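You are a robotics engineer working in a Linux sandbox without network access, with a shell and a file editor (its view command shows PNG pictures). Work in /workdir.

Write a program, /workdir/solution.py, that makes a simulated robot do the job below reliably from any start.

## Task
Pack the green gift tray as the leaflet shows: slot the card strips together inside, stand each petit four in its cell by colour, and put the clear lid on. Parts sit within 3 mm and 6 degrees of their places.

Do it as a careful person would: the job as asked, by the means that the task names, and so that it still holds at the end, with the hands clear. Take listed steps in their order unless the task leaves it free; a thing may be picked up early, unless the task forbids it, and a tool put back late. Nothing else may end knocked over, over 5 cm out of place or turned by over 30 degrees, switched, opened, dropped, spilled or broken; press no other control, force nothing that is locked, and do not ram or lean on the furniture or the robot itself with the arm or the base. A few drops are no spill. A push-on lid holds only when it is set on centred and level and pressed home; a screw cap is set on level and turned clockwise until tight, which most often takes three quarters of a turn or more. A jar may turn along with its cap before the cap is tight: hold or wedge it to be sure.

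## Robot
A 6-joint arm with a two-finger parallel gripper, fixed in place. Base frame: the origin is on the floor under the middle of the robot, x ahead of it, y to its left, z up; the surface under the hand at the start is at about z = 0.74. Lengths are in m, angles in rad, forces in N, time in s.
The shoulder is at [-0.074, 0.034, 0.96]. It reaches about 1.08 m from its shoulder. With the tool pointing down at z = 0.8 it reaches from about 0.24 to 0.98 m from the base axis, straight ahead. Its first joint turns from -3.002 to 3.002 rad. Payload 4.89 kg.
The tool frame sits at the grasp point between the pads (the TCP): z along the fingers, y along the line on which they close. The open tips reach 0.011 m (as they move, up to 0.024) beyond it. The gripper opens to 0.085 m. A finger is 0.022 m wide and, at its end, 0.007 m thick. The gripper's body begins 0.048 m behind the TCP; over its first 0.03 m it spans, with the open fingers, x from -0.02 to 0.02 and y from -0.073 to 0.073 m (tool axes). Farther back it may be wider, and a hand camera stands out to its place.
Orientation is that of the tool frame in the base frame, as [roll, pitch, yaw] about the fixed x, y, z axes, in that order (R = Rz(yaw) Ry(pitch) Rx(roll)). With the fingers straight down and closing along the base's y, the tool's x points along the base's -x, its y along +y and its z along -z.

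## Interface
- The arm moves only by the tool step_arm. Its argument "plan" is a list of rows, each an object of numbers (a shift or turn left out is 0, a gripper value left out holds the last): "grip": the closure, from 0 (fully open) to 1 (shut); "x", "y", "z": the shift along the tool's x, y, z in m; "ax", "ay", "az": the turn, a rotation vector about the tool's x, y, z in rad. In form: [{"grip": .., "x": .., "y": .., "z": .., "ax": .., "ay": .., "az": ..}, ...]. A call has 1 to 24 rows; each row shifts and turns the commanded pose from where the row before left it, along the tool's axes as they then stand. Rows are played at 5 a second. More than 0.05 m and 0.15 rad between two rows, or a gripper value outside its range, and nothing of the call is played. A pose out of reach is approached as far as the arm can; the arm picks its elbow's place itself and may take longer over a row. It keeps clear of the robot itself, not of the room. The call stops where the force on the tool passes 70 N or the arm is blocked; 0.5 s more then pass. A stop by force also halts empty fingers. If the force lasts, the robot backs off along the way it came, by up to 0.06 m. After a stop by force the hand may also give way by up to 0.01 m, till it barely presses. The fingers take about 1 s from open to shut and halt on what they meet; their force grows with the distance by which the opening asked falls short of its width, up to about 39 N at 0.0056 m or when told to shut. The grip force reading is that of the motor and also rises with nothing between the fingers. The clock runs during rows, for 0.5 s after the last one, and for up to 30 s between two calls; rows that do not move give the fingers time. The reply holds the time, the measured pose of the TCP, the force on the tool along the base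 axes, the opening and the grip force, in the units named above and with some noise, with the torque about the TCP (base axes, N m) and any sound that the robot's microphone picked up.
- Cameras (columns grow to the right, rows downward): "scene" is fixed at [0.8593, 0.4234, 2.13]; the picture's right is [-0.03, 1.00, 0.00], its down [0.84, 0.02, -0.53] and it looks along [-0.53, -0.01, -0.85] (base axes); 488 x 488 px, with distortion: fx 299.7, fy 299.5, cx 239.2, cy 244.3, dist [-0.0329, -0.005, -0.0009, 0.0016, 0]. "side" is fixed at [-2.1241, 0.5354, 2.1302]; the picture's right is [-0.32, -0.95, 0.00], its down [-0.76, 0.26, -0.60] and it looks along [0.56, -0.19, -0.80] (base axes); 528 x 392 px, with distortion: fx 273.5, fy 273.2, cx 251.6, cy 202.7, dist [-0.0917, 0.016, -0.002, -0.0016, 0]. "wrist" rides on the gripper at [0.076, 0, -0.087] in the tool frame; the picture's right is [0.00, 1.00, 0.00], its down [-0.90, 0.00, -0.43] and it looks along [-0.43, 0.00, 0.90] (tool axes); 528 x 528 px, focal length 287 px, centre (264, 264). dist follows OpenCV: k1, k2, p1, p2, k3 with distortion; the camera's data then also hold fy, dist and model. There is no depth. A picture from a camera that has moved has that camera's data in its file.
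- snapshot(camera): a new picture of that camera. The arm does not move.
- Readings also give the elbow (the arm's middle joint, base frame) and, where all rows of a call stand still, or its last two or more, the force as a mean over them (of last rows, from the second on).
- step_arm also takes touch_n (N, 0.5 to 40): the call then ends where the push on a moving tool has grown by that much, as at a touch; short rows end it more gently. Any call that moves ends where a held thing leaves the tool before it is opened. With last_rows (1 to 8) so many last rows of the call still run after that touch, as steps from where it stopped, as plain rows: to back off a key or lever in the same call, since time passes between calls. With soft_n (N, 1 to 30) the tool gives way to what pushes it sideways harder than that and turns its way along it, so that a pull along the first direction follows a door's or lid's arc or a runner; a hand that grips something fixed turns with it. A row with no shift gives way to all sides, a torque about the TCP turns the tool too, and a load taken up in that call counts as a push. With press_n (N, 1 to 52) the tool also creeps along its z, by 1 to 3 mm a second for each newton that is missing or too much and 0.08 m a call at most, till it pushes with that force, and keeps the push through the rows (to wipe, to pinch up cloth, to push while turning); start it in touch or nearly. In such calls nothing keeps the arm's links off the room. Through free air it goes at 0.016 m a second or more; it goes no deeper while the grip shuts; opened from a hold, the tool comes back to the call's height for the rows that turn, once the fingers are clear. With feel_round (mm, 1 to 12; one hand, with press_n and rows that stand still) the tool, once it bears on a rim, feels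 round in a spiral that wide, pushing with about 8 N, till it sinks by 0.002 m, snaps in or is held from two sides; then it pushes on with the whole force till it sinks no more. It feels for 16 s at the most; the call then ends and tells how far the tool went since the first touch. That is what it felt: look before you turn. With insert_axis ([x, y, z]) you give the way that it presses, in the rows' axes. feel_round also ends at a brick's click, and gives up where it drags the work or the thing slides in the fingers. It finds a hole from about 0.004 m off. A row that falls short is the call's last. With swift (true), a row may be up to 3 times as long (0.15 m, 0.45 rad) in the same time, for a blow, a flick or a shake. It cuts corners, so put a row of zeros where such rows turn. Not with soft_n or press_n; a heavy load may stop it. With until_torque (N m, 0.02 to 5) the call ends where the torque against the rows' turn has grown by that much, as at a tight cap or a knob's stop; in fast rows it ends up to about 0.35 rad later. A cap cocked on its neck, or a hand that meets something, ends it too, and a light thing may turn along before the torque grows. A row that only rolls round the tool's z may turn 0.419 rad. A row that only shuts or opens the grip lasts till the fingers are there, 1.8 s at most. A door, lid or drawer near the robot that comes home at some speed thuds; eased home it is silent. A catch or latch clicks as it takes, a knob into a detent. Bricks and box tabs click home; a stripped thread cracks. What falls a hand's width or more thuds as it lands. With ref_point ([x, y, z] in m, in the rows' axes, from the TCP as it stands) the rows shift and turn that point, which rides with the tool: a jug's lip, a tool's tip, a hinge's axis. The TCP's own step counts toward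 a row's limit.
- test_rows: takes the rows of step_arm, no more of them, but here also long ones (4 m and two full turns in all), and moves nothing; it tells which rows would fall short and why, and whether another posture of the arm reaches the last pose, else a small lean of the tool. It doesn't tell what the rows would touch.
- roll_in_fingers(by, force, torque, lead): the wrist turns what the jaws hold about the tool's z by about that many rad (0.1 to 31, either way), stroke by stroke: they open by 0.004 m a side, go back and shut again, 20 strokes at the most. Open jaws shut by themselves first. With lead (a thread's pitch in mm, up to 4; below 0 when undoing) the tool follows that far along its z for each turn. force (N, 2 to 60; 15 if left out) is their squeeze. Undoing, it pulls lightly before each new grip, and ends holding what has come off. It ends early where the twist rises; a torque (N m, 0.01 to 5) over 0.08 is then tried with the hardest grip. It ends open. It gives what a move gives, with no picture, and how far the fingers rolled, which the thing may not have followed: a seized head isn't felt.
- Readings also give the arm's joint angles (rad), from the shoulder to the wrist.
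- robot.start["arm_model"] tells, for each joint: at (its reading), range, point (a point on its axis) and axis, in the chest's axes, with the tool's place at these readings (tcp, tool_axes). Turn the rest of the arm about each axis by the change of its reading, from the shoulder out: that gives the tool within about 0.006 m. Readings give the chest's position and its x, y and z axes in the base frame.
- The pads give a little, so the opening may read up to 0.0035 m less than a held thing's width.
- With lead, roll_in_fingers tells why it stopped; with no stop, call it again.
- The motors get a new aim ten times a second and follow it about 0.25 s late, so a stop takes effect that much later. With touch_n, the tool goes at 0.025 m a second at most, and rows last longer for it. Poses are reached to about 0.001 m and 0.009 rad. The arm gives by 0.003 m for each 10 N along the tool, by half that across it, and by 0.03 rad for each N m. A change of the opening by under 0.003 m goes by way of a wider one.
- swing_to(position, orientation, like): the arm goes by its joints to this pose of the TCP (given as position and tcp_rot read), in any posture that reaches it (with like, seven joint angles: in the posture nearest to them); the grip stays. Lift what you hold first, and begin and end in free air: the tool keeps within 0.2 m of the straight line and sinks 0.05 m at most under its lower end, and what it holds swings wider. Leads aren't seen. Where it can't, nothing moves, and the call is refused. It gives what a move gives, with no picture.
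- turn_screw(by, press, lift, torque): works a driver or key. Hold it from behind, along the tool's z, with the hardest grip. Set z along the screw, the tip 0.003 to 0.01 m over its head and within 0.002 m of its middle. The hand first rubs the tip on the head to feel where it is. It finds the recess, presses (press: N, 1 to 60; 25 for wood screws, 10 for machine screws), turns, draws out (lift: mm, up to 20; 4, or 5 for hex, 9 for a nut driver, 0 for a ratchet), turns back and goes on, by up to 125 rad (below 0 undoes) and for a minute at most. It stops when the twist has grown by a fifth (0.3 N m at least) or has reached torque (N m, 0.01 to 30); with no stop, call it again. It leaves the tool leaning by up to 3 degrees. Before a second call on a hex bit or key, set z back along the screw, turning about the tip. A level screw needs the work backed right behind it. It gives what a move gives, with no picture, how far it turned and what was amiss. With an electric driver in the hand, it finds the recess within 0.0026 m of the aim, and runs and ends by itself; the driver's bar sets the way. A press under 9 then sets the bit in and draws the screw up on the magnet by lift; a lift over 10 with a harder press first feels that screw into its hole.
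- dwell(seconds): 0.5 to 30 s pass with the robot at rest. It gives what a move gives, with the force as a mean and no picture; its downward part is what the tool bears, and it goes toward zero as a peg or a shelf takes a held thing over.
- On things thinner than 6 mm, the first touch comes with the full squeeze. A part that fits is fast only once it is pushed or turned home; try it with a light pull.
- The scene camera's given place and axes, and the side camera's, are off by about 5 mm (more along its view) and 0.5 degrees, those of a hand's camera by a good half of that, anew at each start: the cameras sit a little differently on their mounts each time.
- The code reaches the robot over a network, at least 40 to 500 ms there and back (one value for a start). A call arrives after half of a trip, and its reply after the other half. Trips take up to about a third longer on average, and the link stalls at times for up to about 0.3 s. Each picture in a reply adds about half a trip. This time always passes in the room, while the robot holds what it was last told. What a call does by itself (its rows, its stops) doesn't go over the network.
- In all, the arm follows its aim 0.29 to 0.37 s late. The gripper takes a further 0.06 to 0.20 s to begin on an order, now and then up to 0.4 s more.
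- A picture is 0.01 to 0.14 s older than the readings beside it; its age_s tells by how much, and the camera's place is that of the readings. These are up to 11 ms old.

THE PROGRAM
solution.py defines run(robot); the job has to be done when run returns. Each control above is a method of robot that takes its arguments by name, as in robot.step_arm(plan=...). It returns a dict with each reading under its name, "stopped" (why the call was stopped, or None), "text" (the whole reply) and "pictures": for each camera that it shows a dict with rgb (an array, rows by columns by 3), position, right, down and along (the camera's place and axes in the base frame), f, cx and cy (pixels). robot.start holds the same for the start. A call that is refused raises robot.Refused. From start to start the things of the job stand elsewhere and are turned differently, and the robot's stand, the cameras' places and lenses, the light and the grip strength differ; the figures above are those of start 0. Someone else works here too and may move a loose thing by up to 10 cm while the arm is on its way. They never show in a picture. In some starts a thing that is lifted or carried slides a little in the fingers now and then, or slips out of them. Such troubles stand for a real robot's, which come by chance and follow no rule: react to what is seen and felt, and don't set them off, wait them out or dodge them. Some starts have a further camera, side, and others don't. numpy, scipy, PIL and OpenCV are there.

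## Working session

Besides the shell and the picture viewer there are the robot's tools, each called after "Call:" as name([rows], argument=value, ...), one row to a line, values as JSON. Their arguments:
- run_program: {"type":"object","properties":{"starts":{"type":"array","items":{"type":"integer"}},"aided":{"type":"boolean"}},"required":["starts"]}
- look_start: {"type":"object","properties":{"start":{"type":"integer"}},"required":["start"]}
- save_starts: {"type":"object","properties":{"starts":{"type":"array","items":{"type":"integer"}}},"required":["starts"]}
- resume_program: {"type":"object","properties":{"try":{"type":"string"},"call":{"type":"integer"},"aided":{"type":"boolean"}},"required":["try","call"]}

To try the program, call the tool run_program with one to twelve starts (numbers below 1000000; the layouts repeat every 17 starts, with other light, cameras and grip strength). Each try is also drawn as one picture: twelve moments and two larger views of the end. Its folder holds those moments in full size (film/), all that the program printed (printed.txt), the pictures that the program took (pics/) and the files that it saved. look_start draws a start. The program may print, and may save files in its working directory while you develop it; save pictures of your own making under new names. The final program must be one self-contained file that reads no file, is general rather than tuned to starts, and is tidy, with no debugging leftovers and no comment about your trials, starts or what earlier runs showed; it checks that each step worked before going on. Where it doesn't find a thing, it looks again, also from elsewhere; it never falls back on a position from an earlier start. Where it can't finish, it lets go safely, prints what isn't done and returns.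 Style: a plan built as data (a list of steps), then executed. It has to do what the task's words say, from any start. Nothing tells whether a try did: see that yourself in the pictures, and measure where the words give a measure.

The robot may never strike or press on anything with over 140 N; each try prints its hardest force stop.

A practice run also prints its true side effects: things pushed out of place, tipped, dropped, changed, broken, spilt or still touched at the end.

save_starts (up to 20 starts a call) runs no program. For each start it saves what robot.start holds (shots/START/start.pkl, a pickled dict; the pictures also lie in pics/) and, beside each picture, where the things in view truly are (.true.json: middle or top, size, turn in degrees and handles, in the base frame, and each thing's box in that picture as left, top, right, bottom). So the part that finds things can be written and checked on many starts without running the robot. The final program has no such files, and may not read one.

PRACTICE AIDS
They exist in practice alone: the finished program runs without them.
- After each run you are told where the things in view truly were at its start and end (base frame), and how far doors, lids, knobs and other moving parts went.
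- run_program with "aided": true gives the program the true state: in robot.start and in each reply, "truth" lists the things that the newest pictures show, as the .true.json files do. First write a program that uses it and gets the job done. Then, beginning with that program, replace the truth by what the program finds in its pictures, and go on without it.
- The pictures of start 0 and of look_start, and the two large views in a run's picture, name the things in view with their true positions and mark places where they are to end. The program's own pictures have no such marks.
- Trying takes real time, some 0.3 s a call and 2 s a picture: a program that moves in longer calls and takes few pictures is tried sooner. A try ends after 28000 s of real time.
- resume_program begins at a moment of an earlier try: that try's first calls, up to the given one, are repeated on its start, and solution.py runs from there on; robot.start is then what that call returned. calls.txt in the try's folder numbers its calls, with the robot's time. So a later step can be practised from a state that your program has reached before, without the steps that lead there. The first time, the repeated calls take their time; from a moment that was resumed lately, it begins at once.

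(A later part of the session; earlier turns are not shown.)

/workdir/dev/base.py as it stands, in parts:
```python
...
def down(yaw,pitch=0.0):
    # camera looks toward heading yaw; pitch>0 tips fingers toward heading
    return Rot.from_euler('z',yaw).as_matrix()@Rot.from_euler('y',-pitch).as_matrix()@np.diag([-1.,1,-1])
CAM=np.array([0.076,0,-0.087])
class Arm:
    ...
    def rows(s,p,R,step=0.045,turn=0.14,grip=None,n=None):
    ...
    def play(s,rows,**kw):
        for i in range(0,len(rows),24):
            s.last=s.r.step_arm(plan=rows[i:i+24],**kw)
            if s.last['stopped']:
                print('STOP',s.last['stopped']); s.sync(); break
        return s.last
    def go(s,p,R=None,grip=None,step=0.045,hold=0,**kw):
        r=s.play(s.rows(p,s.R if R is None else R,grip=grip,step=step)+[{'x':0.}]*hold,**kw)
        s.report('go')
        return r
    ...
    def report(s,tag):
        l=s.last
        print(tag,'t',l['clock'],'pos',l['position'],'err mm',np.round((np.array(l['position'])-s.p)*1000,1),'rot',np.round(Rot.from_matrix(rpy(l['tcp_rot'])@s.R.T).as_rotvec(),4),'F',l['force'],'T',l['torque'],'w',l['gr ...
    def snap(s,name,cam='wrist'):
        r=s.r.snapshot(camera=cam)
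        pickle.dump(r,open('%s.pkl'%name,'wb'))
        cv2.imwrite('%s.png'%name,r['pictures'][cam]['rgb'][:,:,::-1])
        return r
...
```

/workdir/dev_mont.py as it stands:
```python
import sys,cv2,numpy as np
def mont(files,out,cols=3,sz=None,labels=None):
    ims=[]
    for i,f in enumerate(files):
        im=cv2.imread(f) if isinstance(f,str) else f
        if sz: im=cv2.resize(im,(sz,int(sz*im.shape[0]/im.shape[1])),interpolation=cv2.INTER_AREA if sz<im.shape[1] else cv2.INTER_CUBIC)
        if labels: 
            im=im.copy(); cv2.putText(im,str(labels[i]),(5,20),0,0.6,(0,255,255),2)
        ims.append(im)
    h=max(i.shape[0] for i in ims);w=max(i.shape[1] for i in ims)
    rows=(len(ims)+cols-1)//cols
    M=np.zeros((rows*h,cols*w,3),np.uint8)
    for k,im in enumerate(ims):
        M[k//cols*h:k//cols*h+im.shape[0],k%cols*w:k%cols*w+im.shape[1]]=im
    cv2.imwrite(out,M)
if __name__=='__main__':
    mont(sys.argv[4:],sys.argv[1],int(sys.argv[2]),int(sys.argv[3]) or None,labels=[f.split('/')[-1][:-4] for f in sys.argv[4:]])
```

View /workdir/v/a.png

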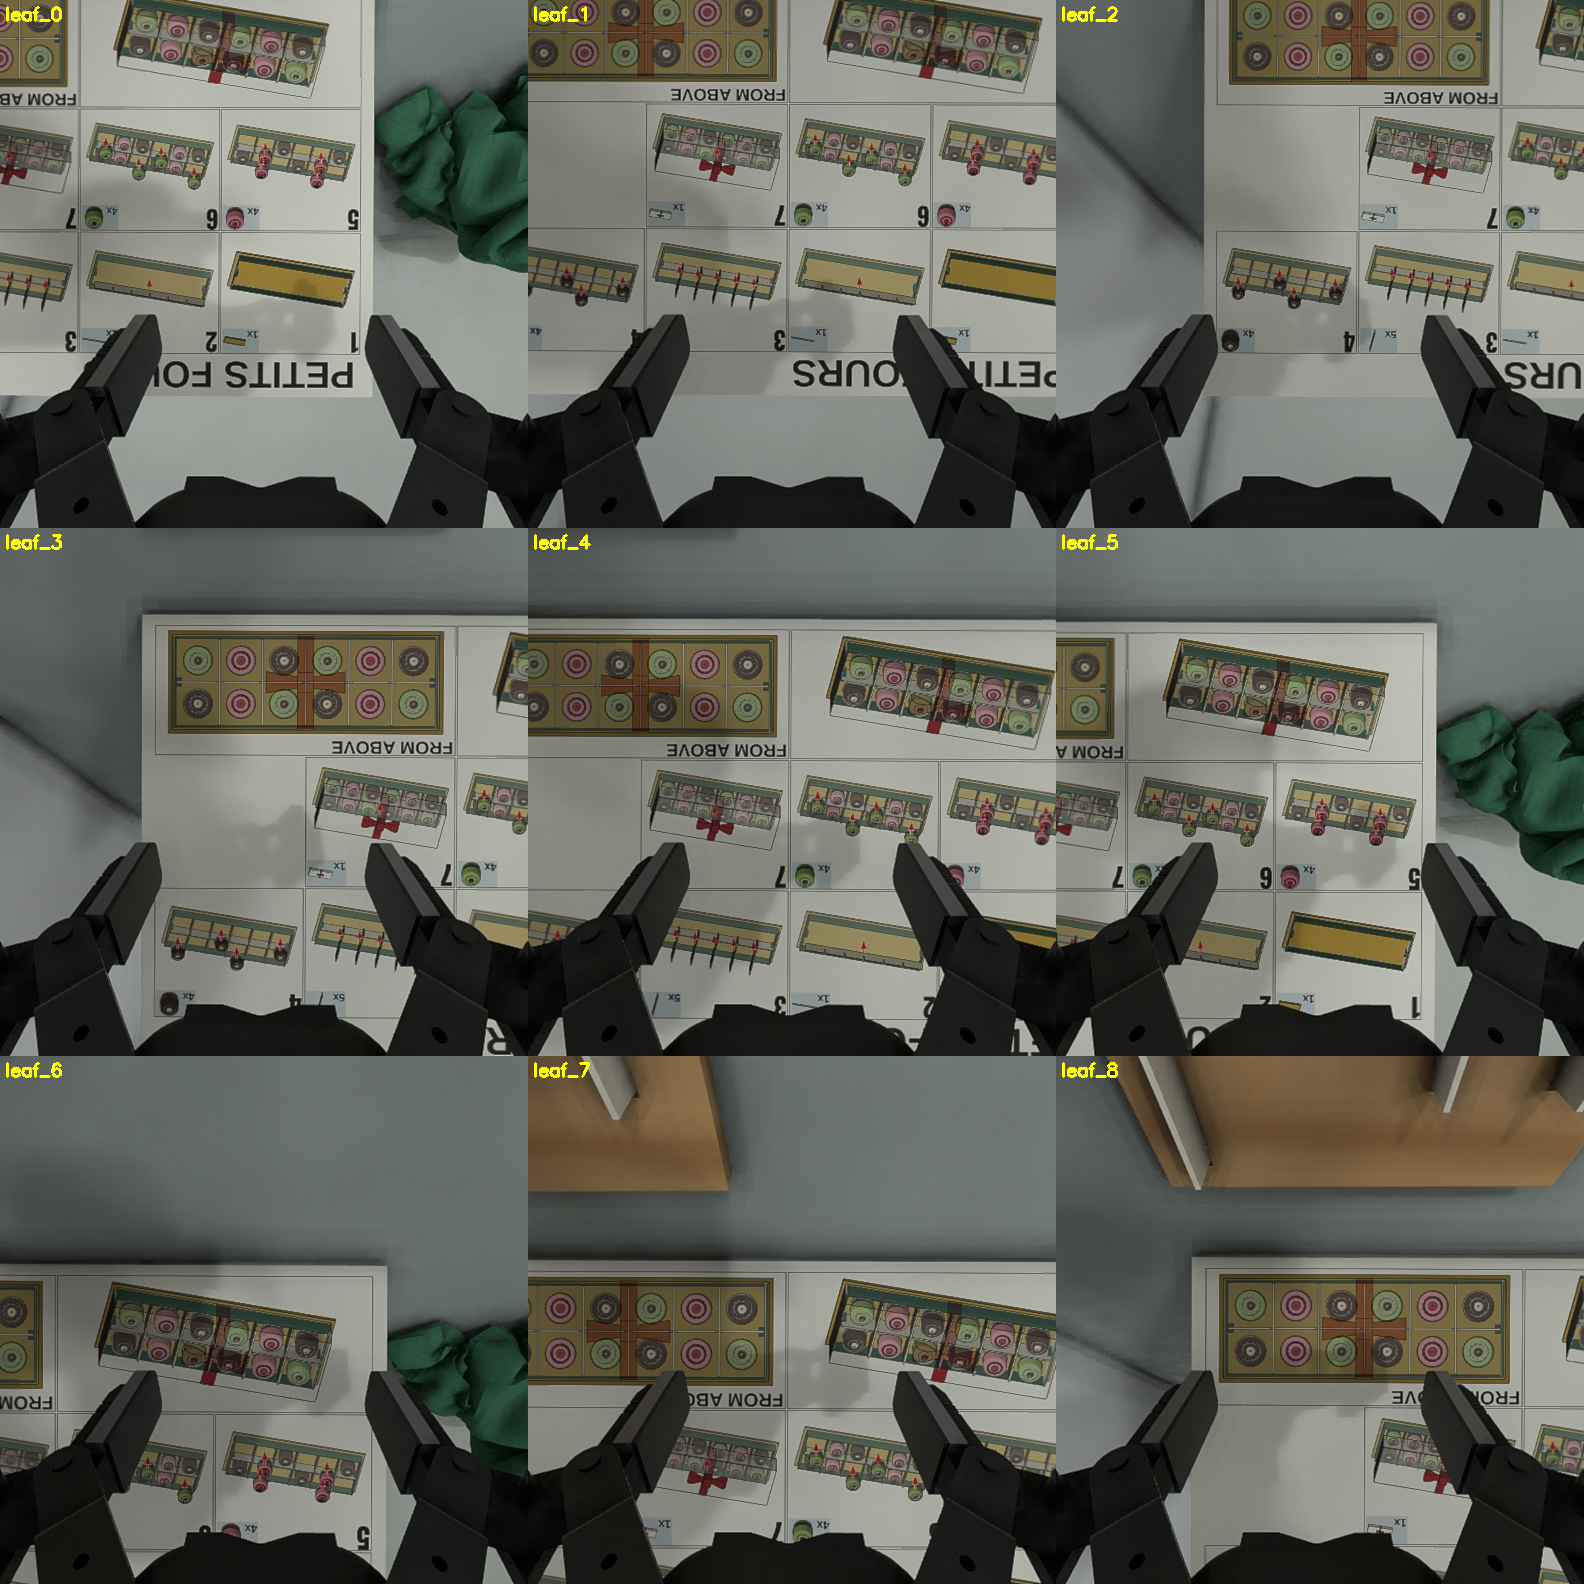

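View /workdir/v/b.png

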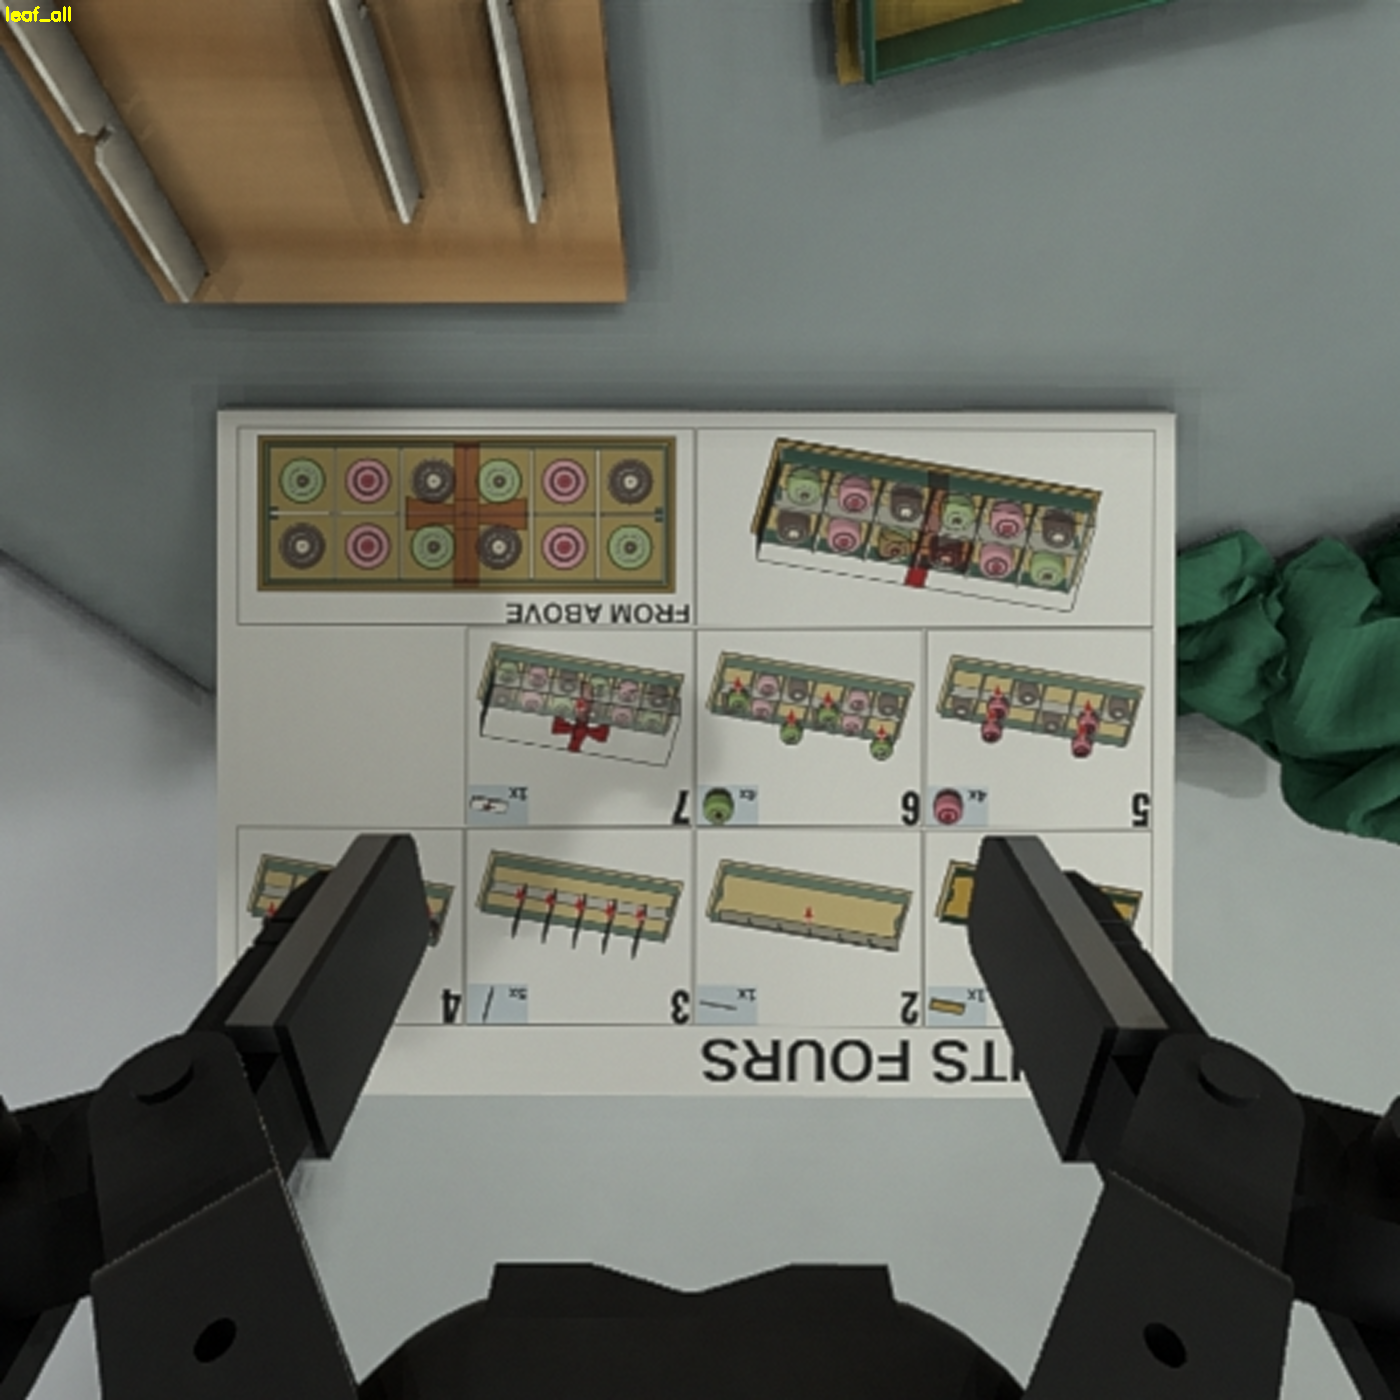

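```bash
cd /workdir; R=runs/003_start15; python3 dev_mont.py v/a.png 2 900 $R/tray_top.png $R/tray_end.png $R/tray_side.png $R/lid_side.png; python3 dev_mont.py v/b.png 2 900 $R/rack_side.png $R/rack_long.png $R/rack_short.png
```

```text
(no output)
```

View /workdir/v/a.png

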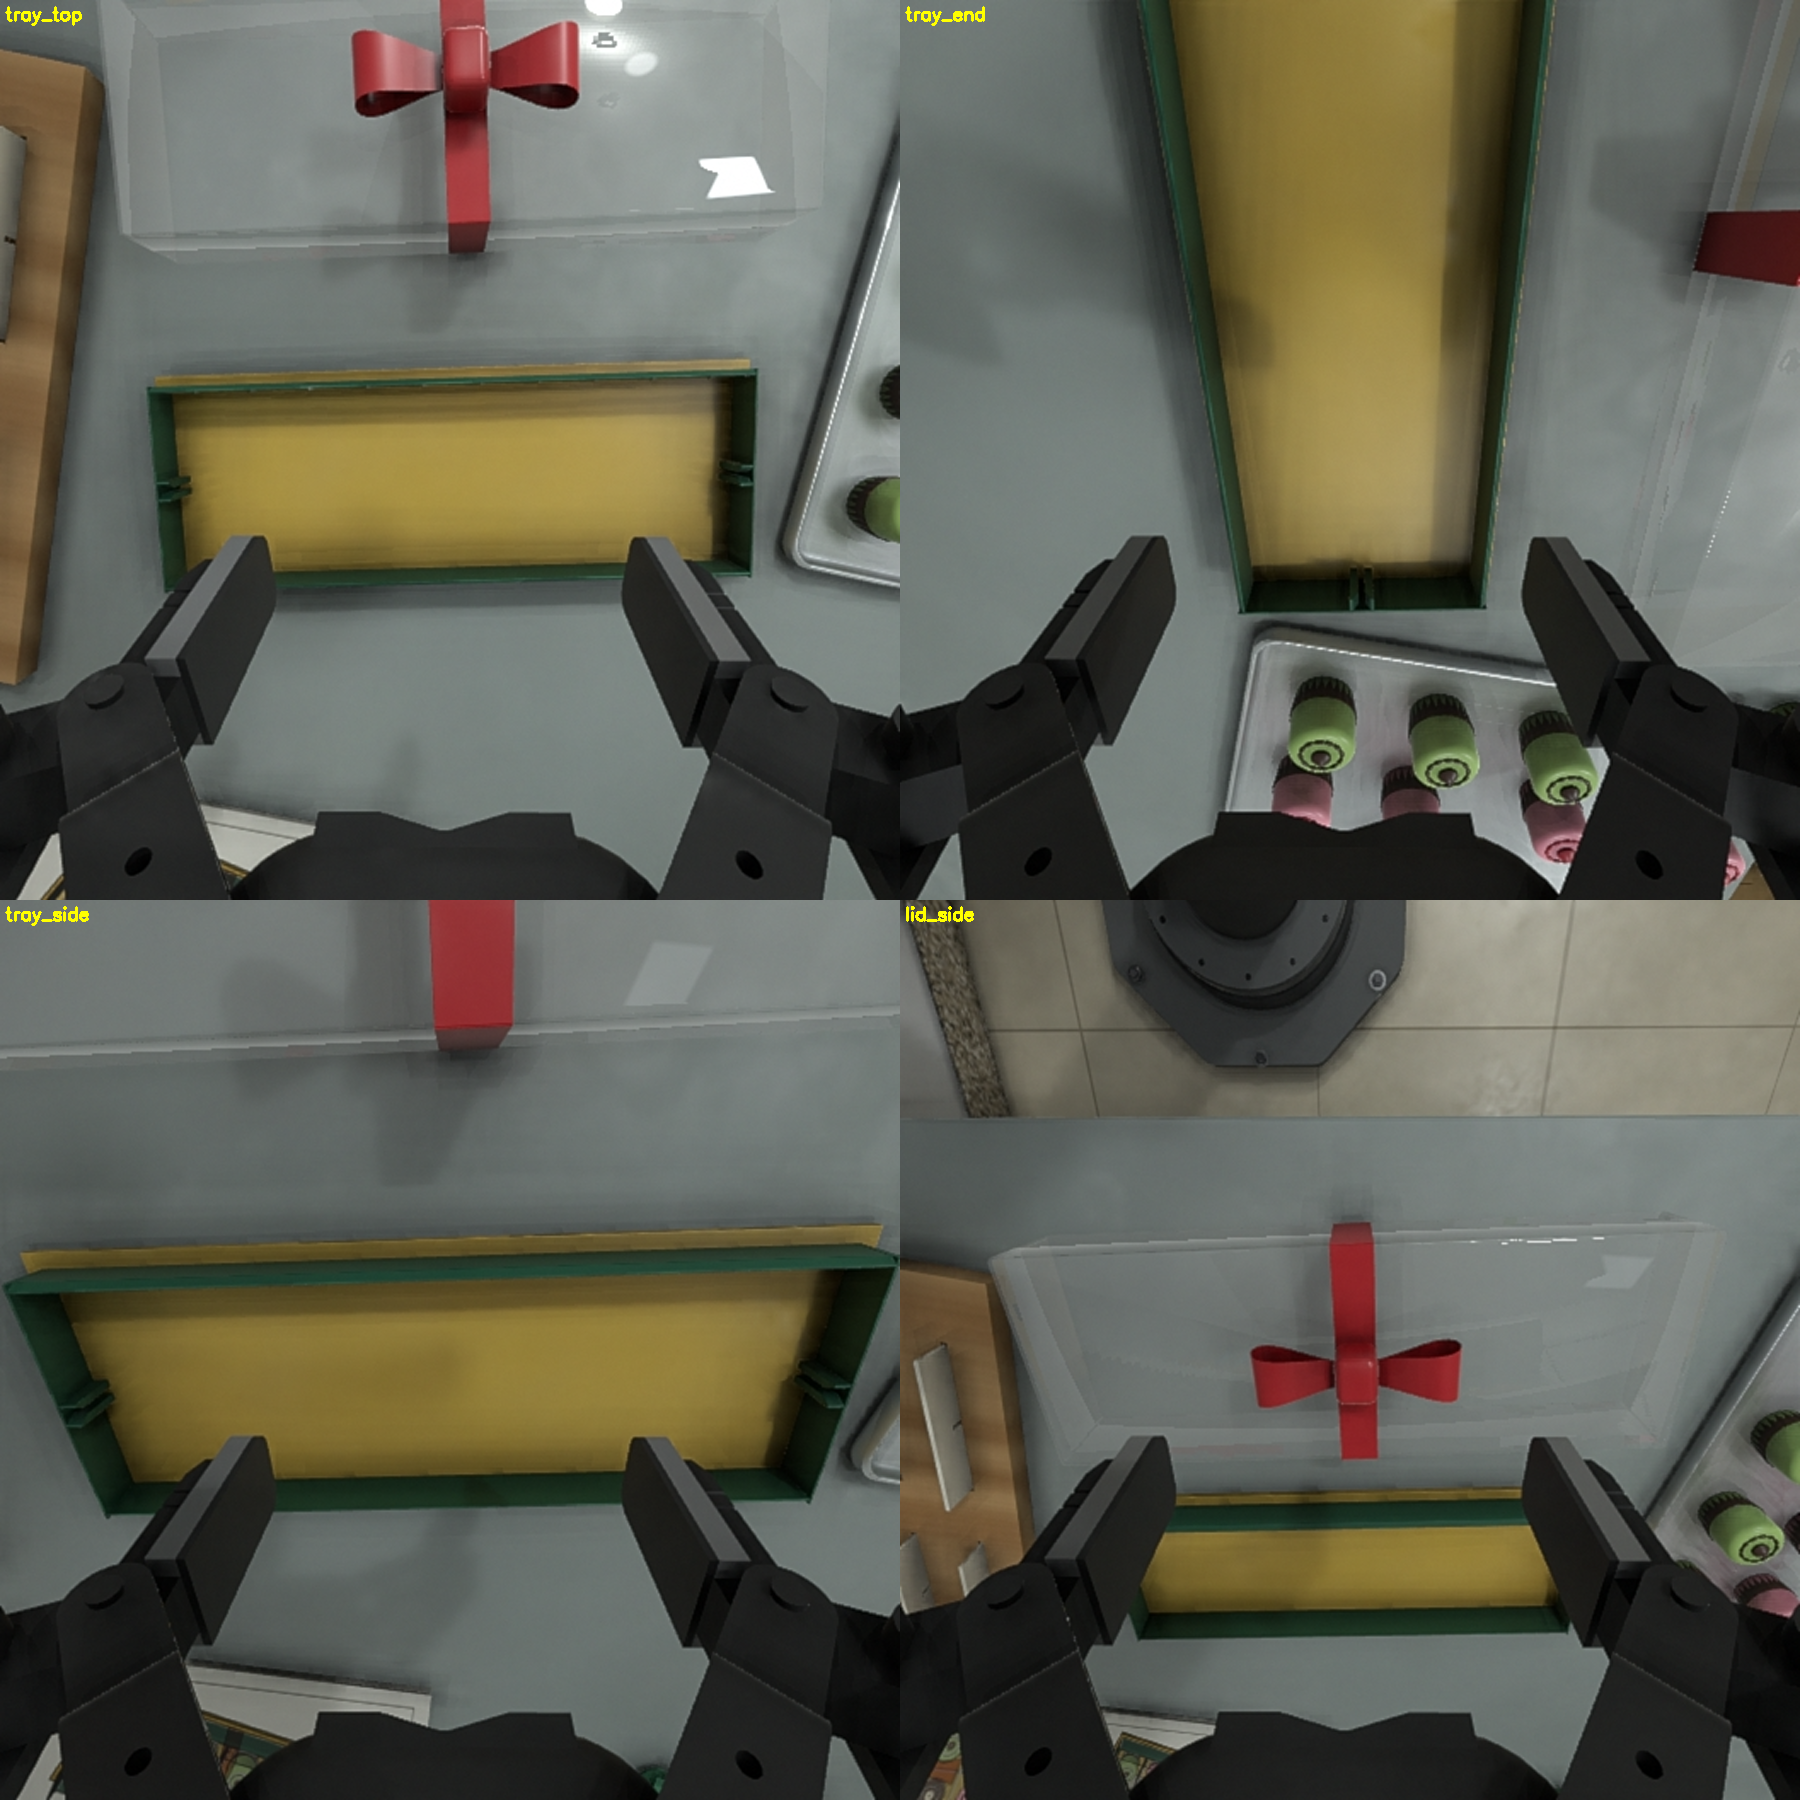

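View /workdir/v/b.png

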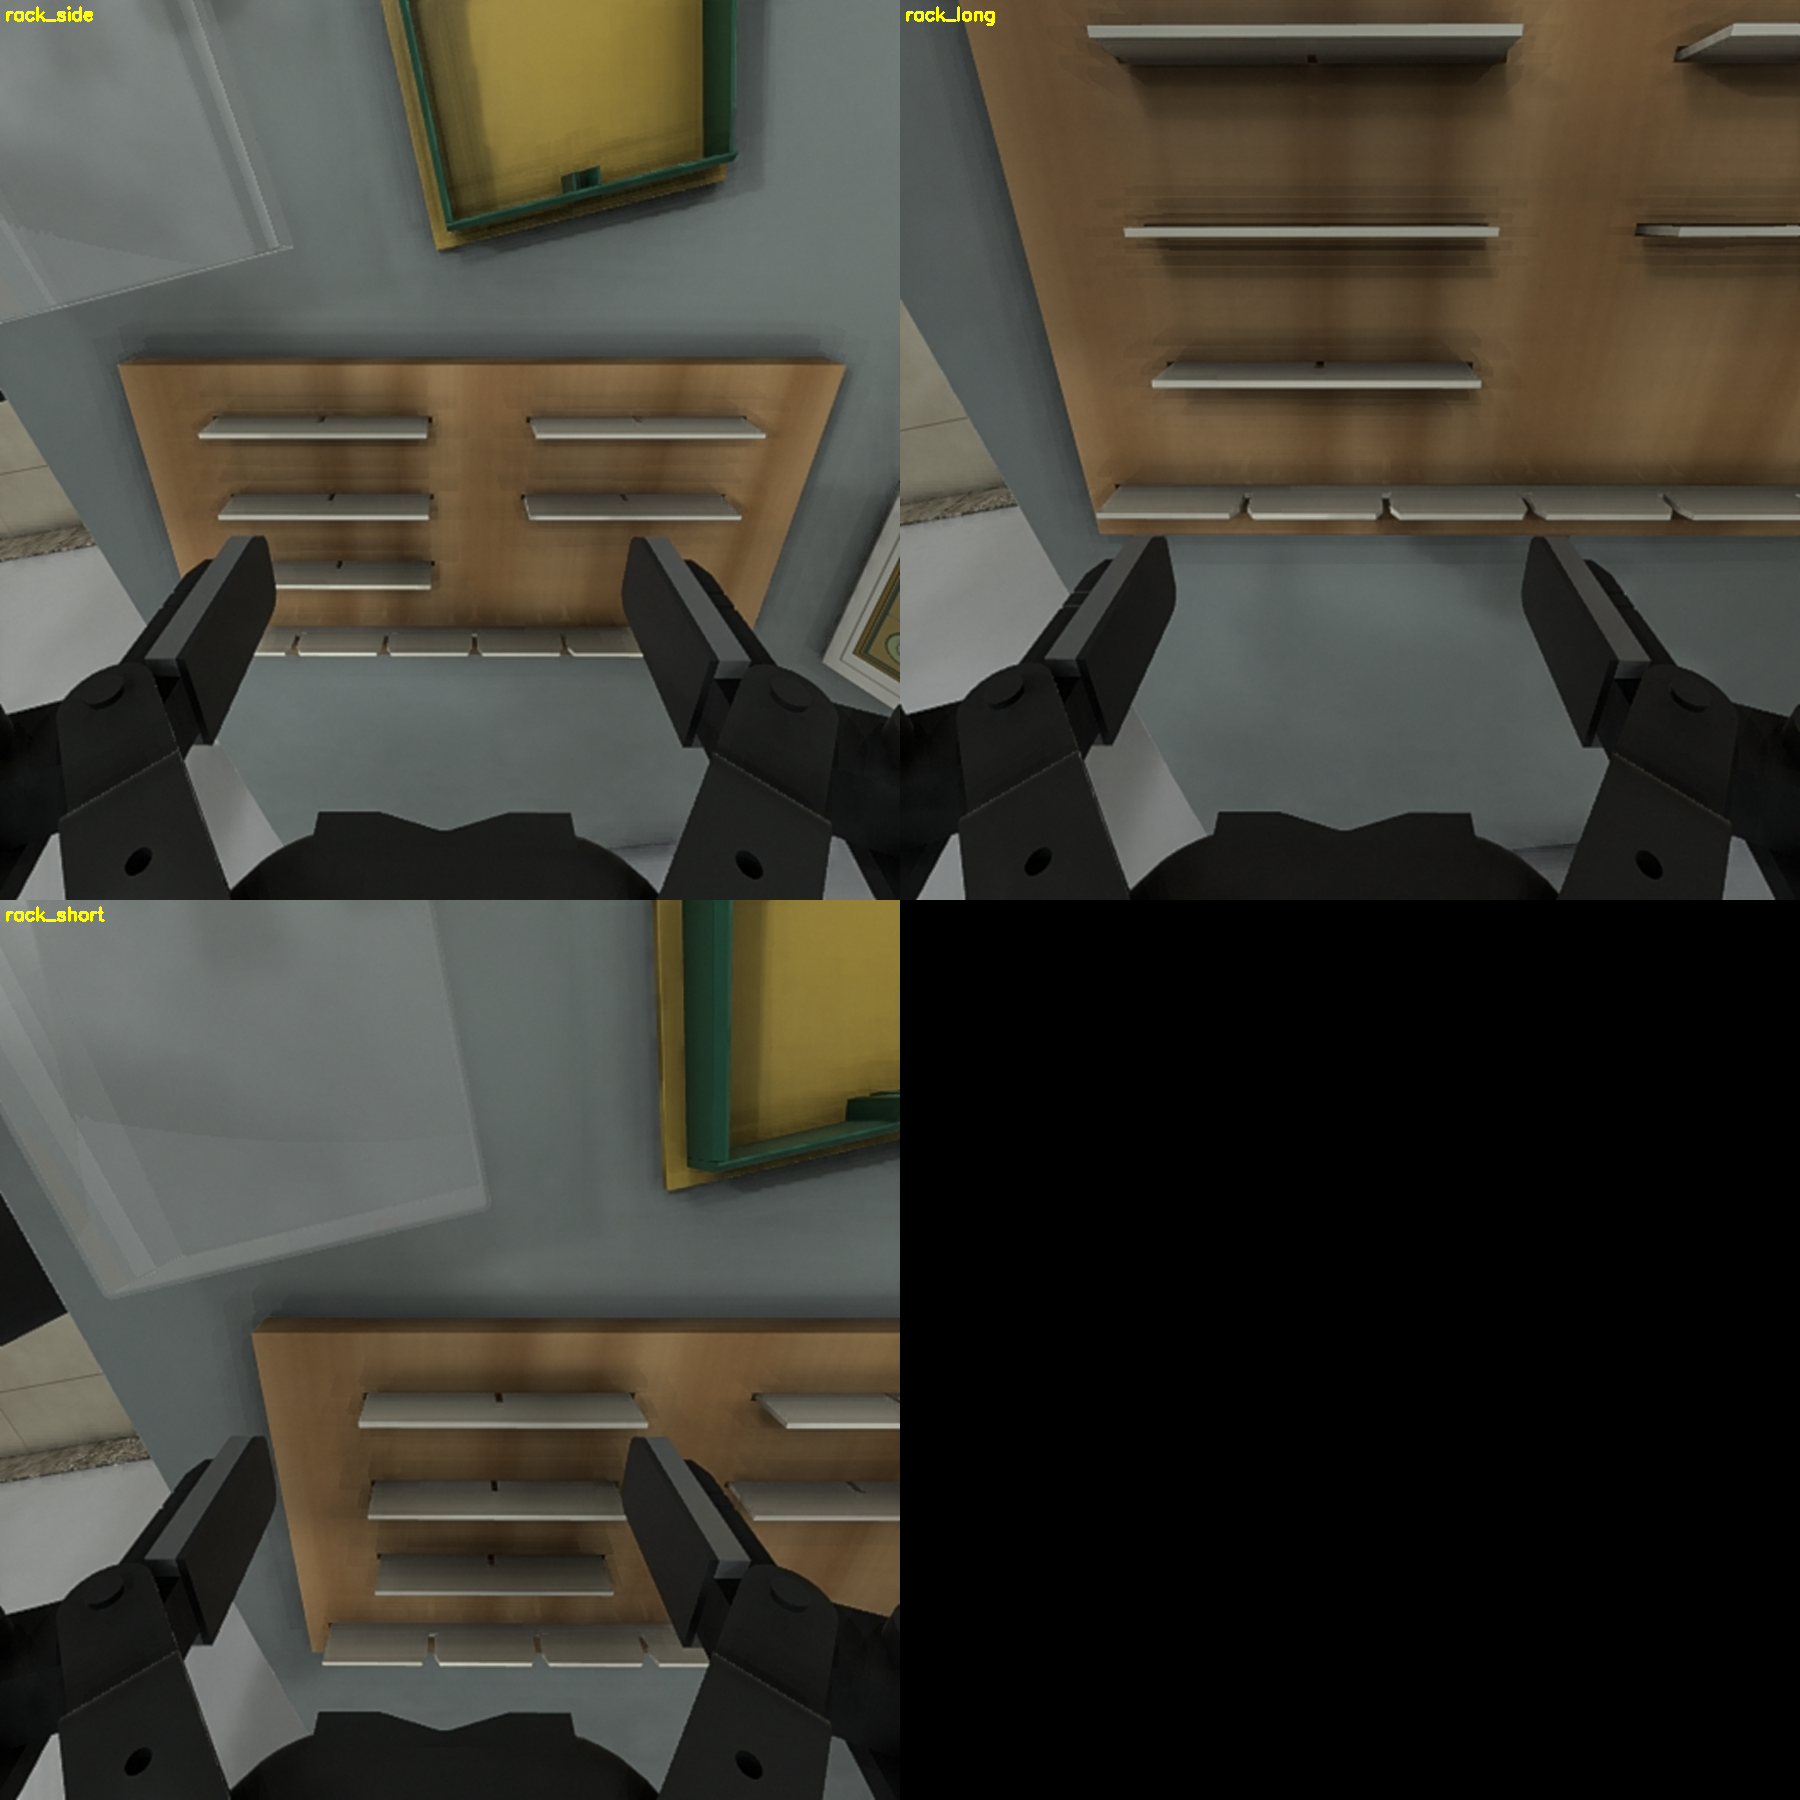

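```bash
cd /workdir; cat > dev/ex2.py <<'E'
def run(robot):
    a=Arm(robot)
    def view(name,target,yaw,pitch,dist,v=200):
        R=down(np.radians(yaw),np.radians(pitch))
        d=R@(np.array([-0.43,0,0.9])+np.array([-0.9,0,-0.43])*(v-264)/287); d/=np.linalg.norm(d)
        a.go(np.array(target)-d*dist-R@CAM,R,hold=4); a.snap(name)
    T=[0.567,0.143,0.75]
    k=0
    for yaw,pitch,dist in [(0,0,.25),(0,-25,.25),(0,-40,.25),(45,0,.28),(90,0,.28),(90,-25,.3),(135,-10,.28),(160,-10,.26),(60,10,.28),(0,15,.25),(-45,0,.28),(-90,0,.28),(-90,-25,.3),(-135,-10,.28)]:
        view('tray_%02d'%k,T,yaw,pitch,dist,190);k+=1
    view('guide_a',[0.572,0.143-0.14,0.755],-88,0,0.145,290)
    view('guide_b',[0.572,0.143-0.14,0.755],-88,-20,0.14,260)
    a.go(a.p+[0,0,0.1])
    k=0
    for yaw,pitch,dist in [(-101,0,.26),(-101,-25,.26),(-11,0,.28),(-11,-25,.3),(79,0,.26),(79,15,.26)]:
        view('rack_%02d'%k,[0.51,-0.135,0.76],yaw,pitch,dist,190);k+=1
    k=0
    for yaw,pitch,dist in [(90,0,.26),(45,0,.26),(0,0,.22),(0,-25,.22),(0,20,.22),(-60,0,.26),(-150,0,.22)]:
        view('lid_%02d'%k,[0.405,0.147,0.79],yaw,pitch,dist,190);k+=1
    view('mid',[0.405,0.147,0.79],-60,0,.3,190)
    k=0
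    for yaw,pitch,dist in [(0,0,.26),(0,-25,.26),(80,0,.26),(80,-25,.2),(160,0,.26)]:
        view('pf_%02d'%k,[0.5,0.45,0.76],yaw,pitch,dist,190);k+=1
    view('pf_side',[0.44,0.646,0.76],80,25,0.17,270)
    a.go(a.p+[0,0,0.1],down(np.radians(45)))
    P=np.array([0.62,0.60,0.80])
    a.go(P+[0,0,0.1]); a.go(P)
    for i in range(5):
        a.last=robot.dwell(seconds=0.5); a.report('dwell')
    for d in ([0.001,0,0],[0.001,0,0],[-0.001,0,0],[-0.001,0,0],[0,0.0005,0],[0,-0.0005,0],[0,0,0.0005],[0,0,-0.0005]):
        a.go(a.p+d,hold=2)
    for g in (0,0.3,0.5,0.6,0.8,0.9,1.0):
        a.go([0.62,0.60,0.772],grip=g,hold=5)
        a.snap('grip_%02d'%int(g*10))
        r=a.play(a.rows([0.62,0.60,0.745],a.R,n=24),touch_n=2); a.report('touch'); print(r['stopped'])
        a.last=robot.dwell(seconds=0.5); a.report('dwell')
        a.go([0.62,0.60,0.775],hold=2)
E
cat dev/base.py dev/ex2.py > solution.py
```

```text
(no output)
```

Call:
run_program(starts=[15])

```text
start 15: the program ran to its end; ended at 190 s after 124 calls; force stops 0; side effects: gift chocolate is still touched; picture: runs/004_start15/film.png
truly, at the start (base frame, m): green gift tray middle [0.567, 0.143, 0.752], turned -88.0 degrees; long card strip middle [0.495, -0.207, 0.759], turned -11.0 degrees; short card strip middle [0.45, -0.071, 0.759], turned -11.0 degrees; short card strip middle [0.443, -0.11, 0.759], turned -11.0 degrees; short card strip middle [0.435, -0.149, 0.759], turned -11.0 degrees; short card strip middle [0.588, -0.097, 0.759], turned -11.0 degrees; short card strip middle [0.58, -0.137, 0.759], turned -11.0 degrees; brown chocolate petit four middle [0.44, 0.646, 0.757], turned 1.0 degrees; pink raspberry petit four middle [0.362, 0.472, 0.757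], turned 58.0 degrees; green pistachio petit four middle [0.333, 0.385, 0.757], turned 94.0 degrees; brown chocolate petit four middle [0.475, 0.522, 0.761], turned 73.0 degrees; pink raspberry petit four middle [0.455, 0.441, 0.761], turned -98.0 degrees; green pistachio petit four middle [0.463, 0.388, 0.761], turned -102.0 degrees; green pistachio petit four middle [0.522, 0.375, 0.761], turned -102.0 degrees; pink raspberry petit four middle [0.534, 0.434, 0.761], turned -102.0 degrees; brown chocolate petit four middle [0.547, 0.493, 0.761], turned -102.0 degrees
truly, at the end (base frame, m): green gift tray middle [0.567, 0.143, 0.752], turned -88.0 degrees; long card strip middle [0.495, -0.207, 0.759], turned -11.0 degrees; short card strip middle [0.45, -0.071, 0.759], turned -11.0 degrees; short card strip middle [0.443, -0.11, 0.759], turned -11.0 degrees; short card strip middle [0.435, -0.149, 0.759], turned -11.0 degrees; short card strip middle [0.588, -0.097, 0.759], turned -11.0 degrees; short card strip middle [0.58, -0.137, 0.759], turned -11.0 degrees; brown chocolate petit four middle [0.44, 0.646, 0.757], turned 1.0 degrees; pink raspberry petit four middle [0.362, 0.472, 0.757], turned 58.0 degrees; green pistachio petit four middle [0.333, 0.385, 0.757], turned 94.0 degrees; brown chocolate petit four middle [0.475, 0.522, 0.761], turned 73.0 degrees; pink raspberry petit four middle [0.455, 0.441, 0.761], turned -98.0 degrees; green pistachio petit four middle [0.463, 0.388, 0.761], turned -102.0 degrees; green pistachio petit four middle [0.522, 0.375, 0.761], turned -102.0 degrees; pink raspberry petit four middle [0.534, 0.434, 0.761], turned -102.0 degrees; brown chocolate petit four middle [0.547, 0.493, 0.761], turned -102.0 degrees
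topped in row 2: the force on the tool changed by as much as was asked; the commanded pose now lies on the row's line, as far along as the tool got
touch t 174.8 pos [0.6197, 0.6009, 0.7754] err mm [0. 0. 0.] rot [0. 0. 0.] F [-0.1, 0.3, 0.2] T [-0.01, -0.01, 0.0] w 0.0325 gf 33.7 pics []
stopped in row 2: the force on the tool changed by as much as was asked; the commanded pose now lies on the row's line, as far along as the tool got
dwell t 176.0 pos [0.6197, 0.6009, 0.7754] err mm [0. 0. 0.] rot [0. 0. 0.] F [-0.8, 0.4, 0.2] T [-0.01, -0.04, 0.0] w 0.0325 gf 33.3 pics []
go t 177.4 pos [0.6193, 0.5999, 0.7756] err mm [-0.7 -0.1  0.6] rot [0. 0. 0.] F [0.7, 1.2, 2.7] T [0.02, -0.02, -0.02] w 0.0325 gf 33.4 pics []
go t 179.4 pos [0.6197, 0.5997, 0.7756] err mm [-0.3 -0.3  3.6] rot [0.0021 0.0007 0.    ] F [0.4, 1.8, 8.1] T [0.04, 0.05, -0.01] w 0.0325 gf 34.0 pics []
STOP stopped in row 4: the force on the tool changed by as much as was asked; the commanded pose now lies on the row's line, as far along as the tool got
touch t 181.0 pos [0.6197, 0.5994, 0.7757] err mm [0. 0. 0.] rot [0. 0. 0.] F [0.2, 0.5, 1.6] T [0.01, -0.01, 0.04] w 0.0325 gf 33.7 pics []
stopped in row 4: the force on the tool changed by as much as was asked; the commanded pose now lies on the row's line, as far along as the tool got
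dwell t 182.1 pos [0.6197, 0.5995, 0.7757] err mm [0.  0.1 0. ] rot [0. 0. 0.] F [0.9, 0.3, 0.0] T [-0.01, -0.03, 0.02] w 0.0325 gf 33.8 pics []
go t 183.5 pos [0.6206, 0.5993, 0.7754] err mm [ 0.6 -0.7  0.4] rot [0.0014 0.0014 0.    ] F [-1.2, 0.3, 2.4] T [-0.02, -0.04, 0.01] w 0.0325 gf 33.0 pics []
go t 185.5 pos [0.6211, 0.6, 0.7753] err mm [1.1 0.  3.3] rot [-0.0014 -0.0014 -0.    ] F [-0.3, -2.2, 9.7] T [-0.09, 0.0, 0.02] w 0.0325 gf 33.3 pics []
STOP stopped in row 4: the force on the tool changed by as much as was asked; the commanded pose now lies on the row's line, as far along as the tool got
touch t 187.2 pos [0.6211, 0.6, 0.7755] err mm [0. 0. 0.] rot [0. 0. 0.] F [1.0, -0.3, 1.1] T [0.0, 0.0, 0.0] w 0.0325 gf 33.7 pics []
stopped in row 4: the force on the tool changed by as much as was asked; the commanded pose now lies on the row's line, as far along as the tool got
dwell t 188.4 pos [0.6211, 0.6, 0.7755] err mm [0. 0. 0.] rot [0. 0. 0.] F [-0.5, 0.1, 1.5] T [0.01, 0.01, 0.02] w 0.0325 gf 33.9 pics []
go t 189.8 pos [0.6202, 0.6004, 0.7754] err mm [0.2 0.4 0.4] rot [0. 0. 0.] F [0.6, 0.2, 2.0] T [0.01, -0.02, 0.03] w 0.0325 gf 33.7 pics []
```

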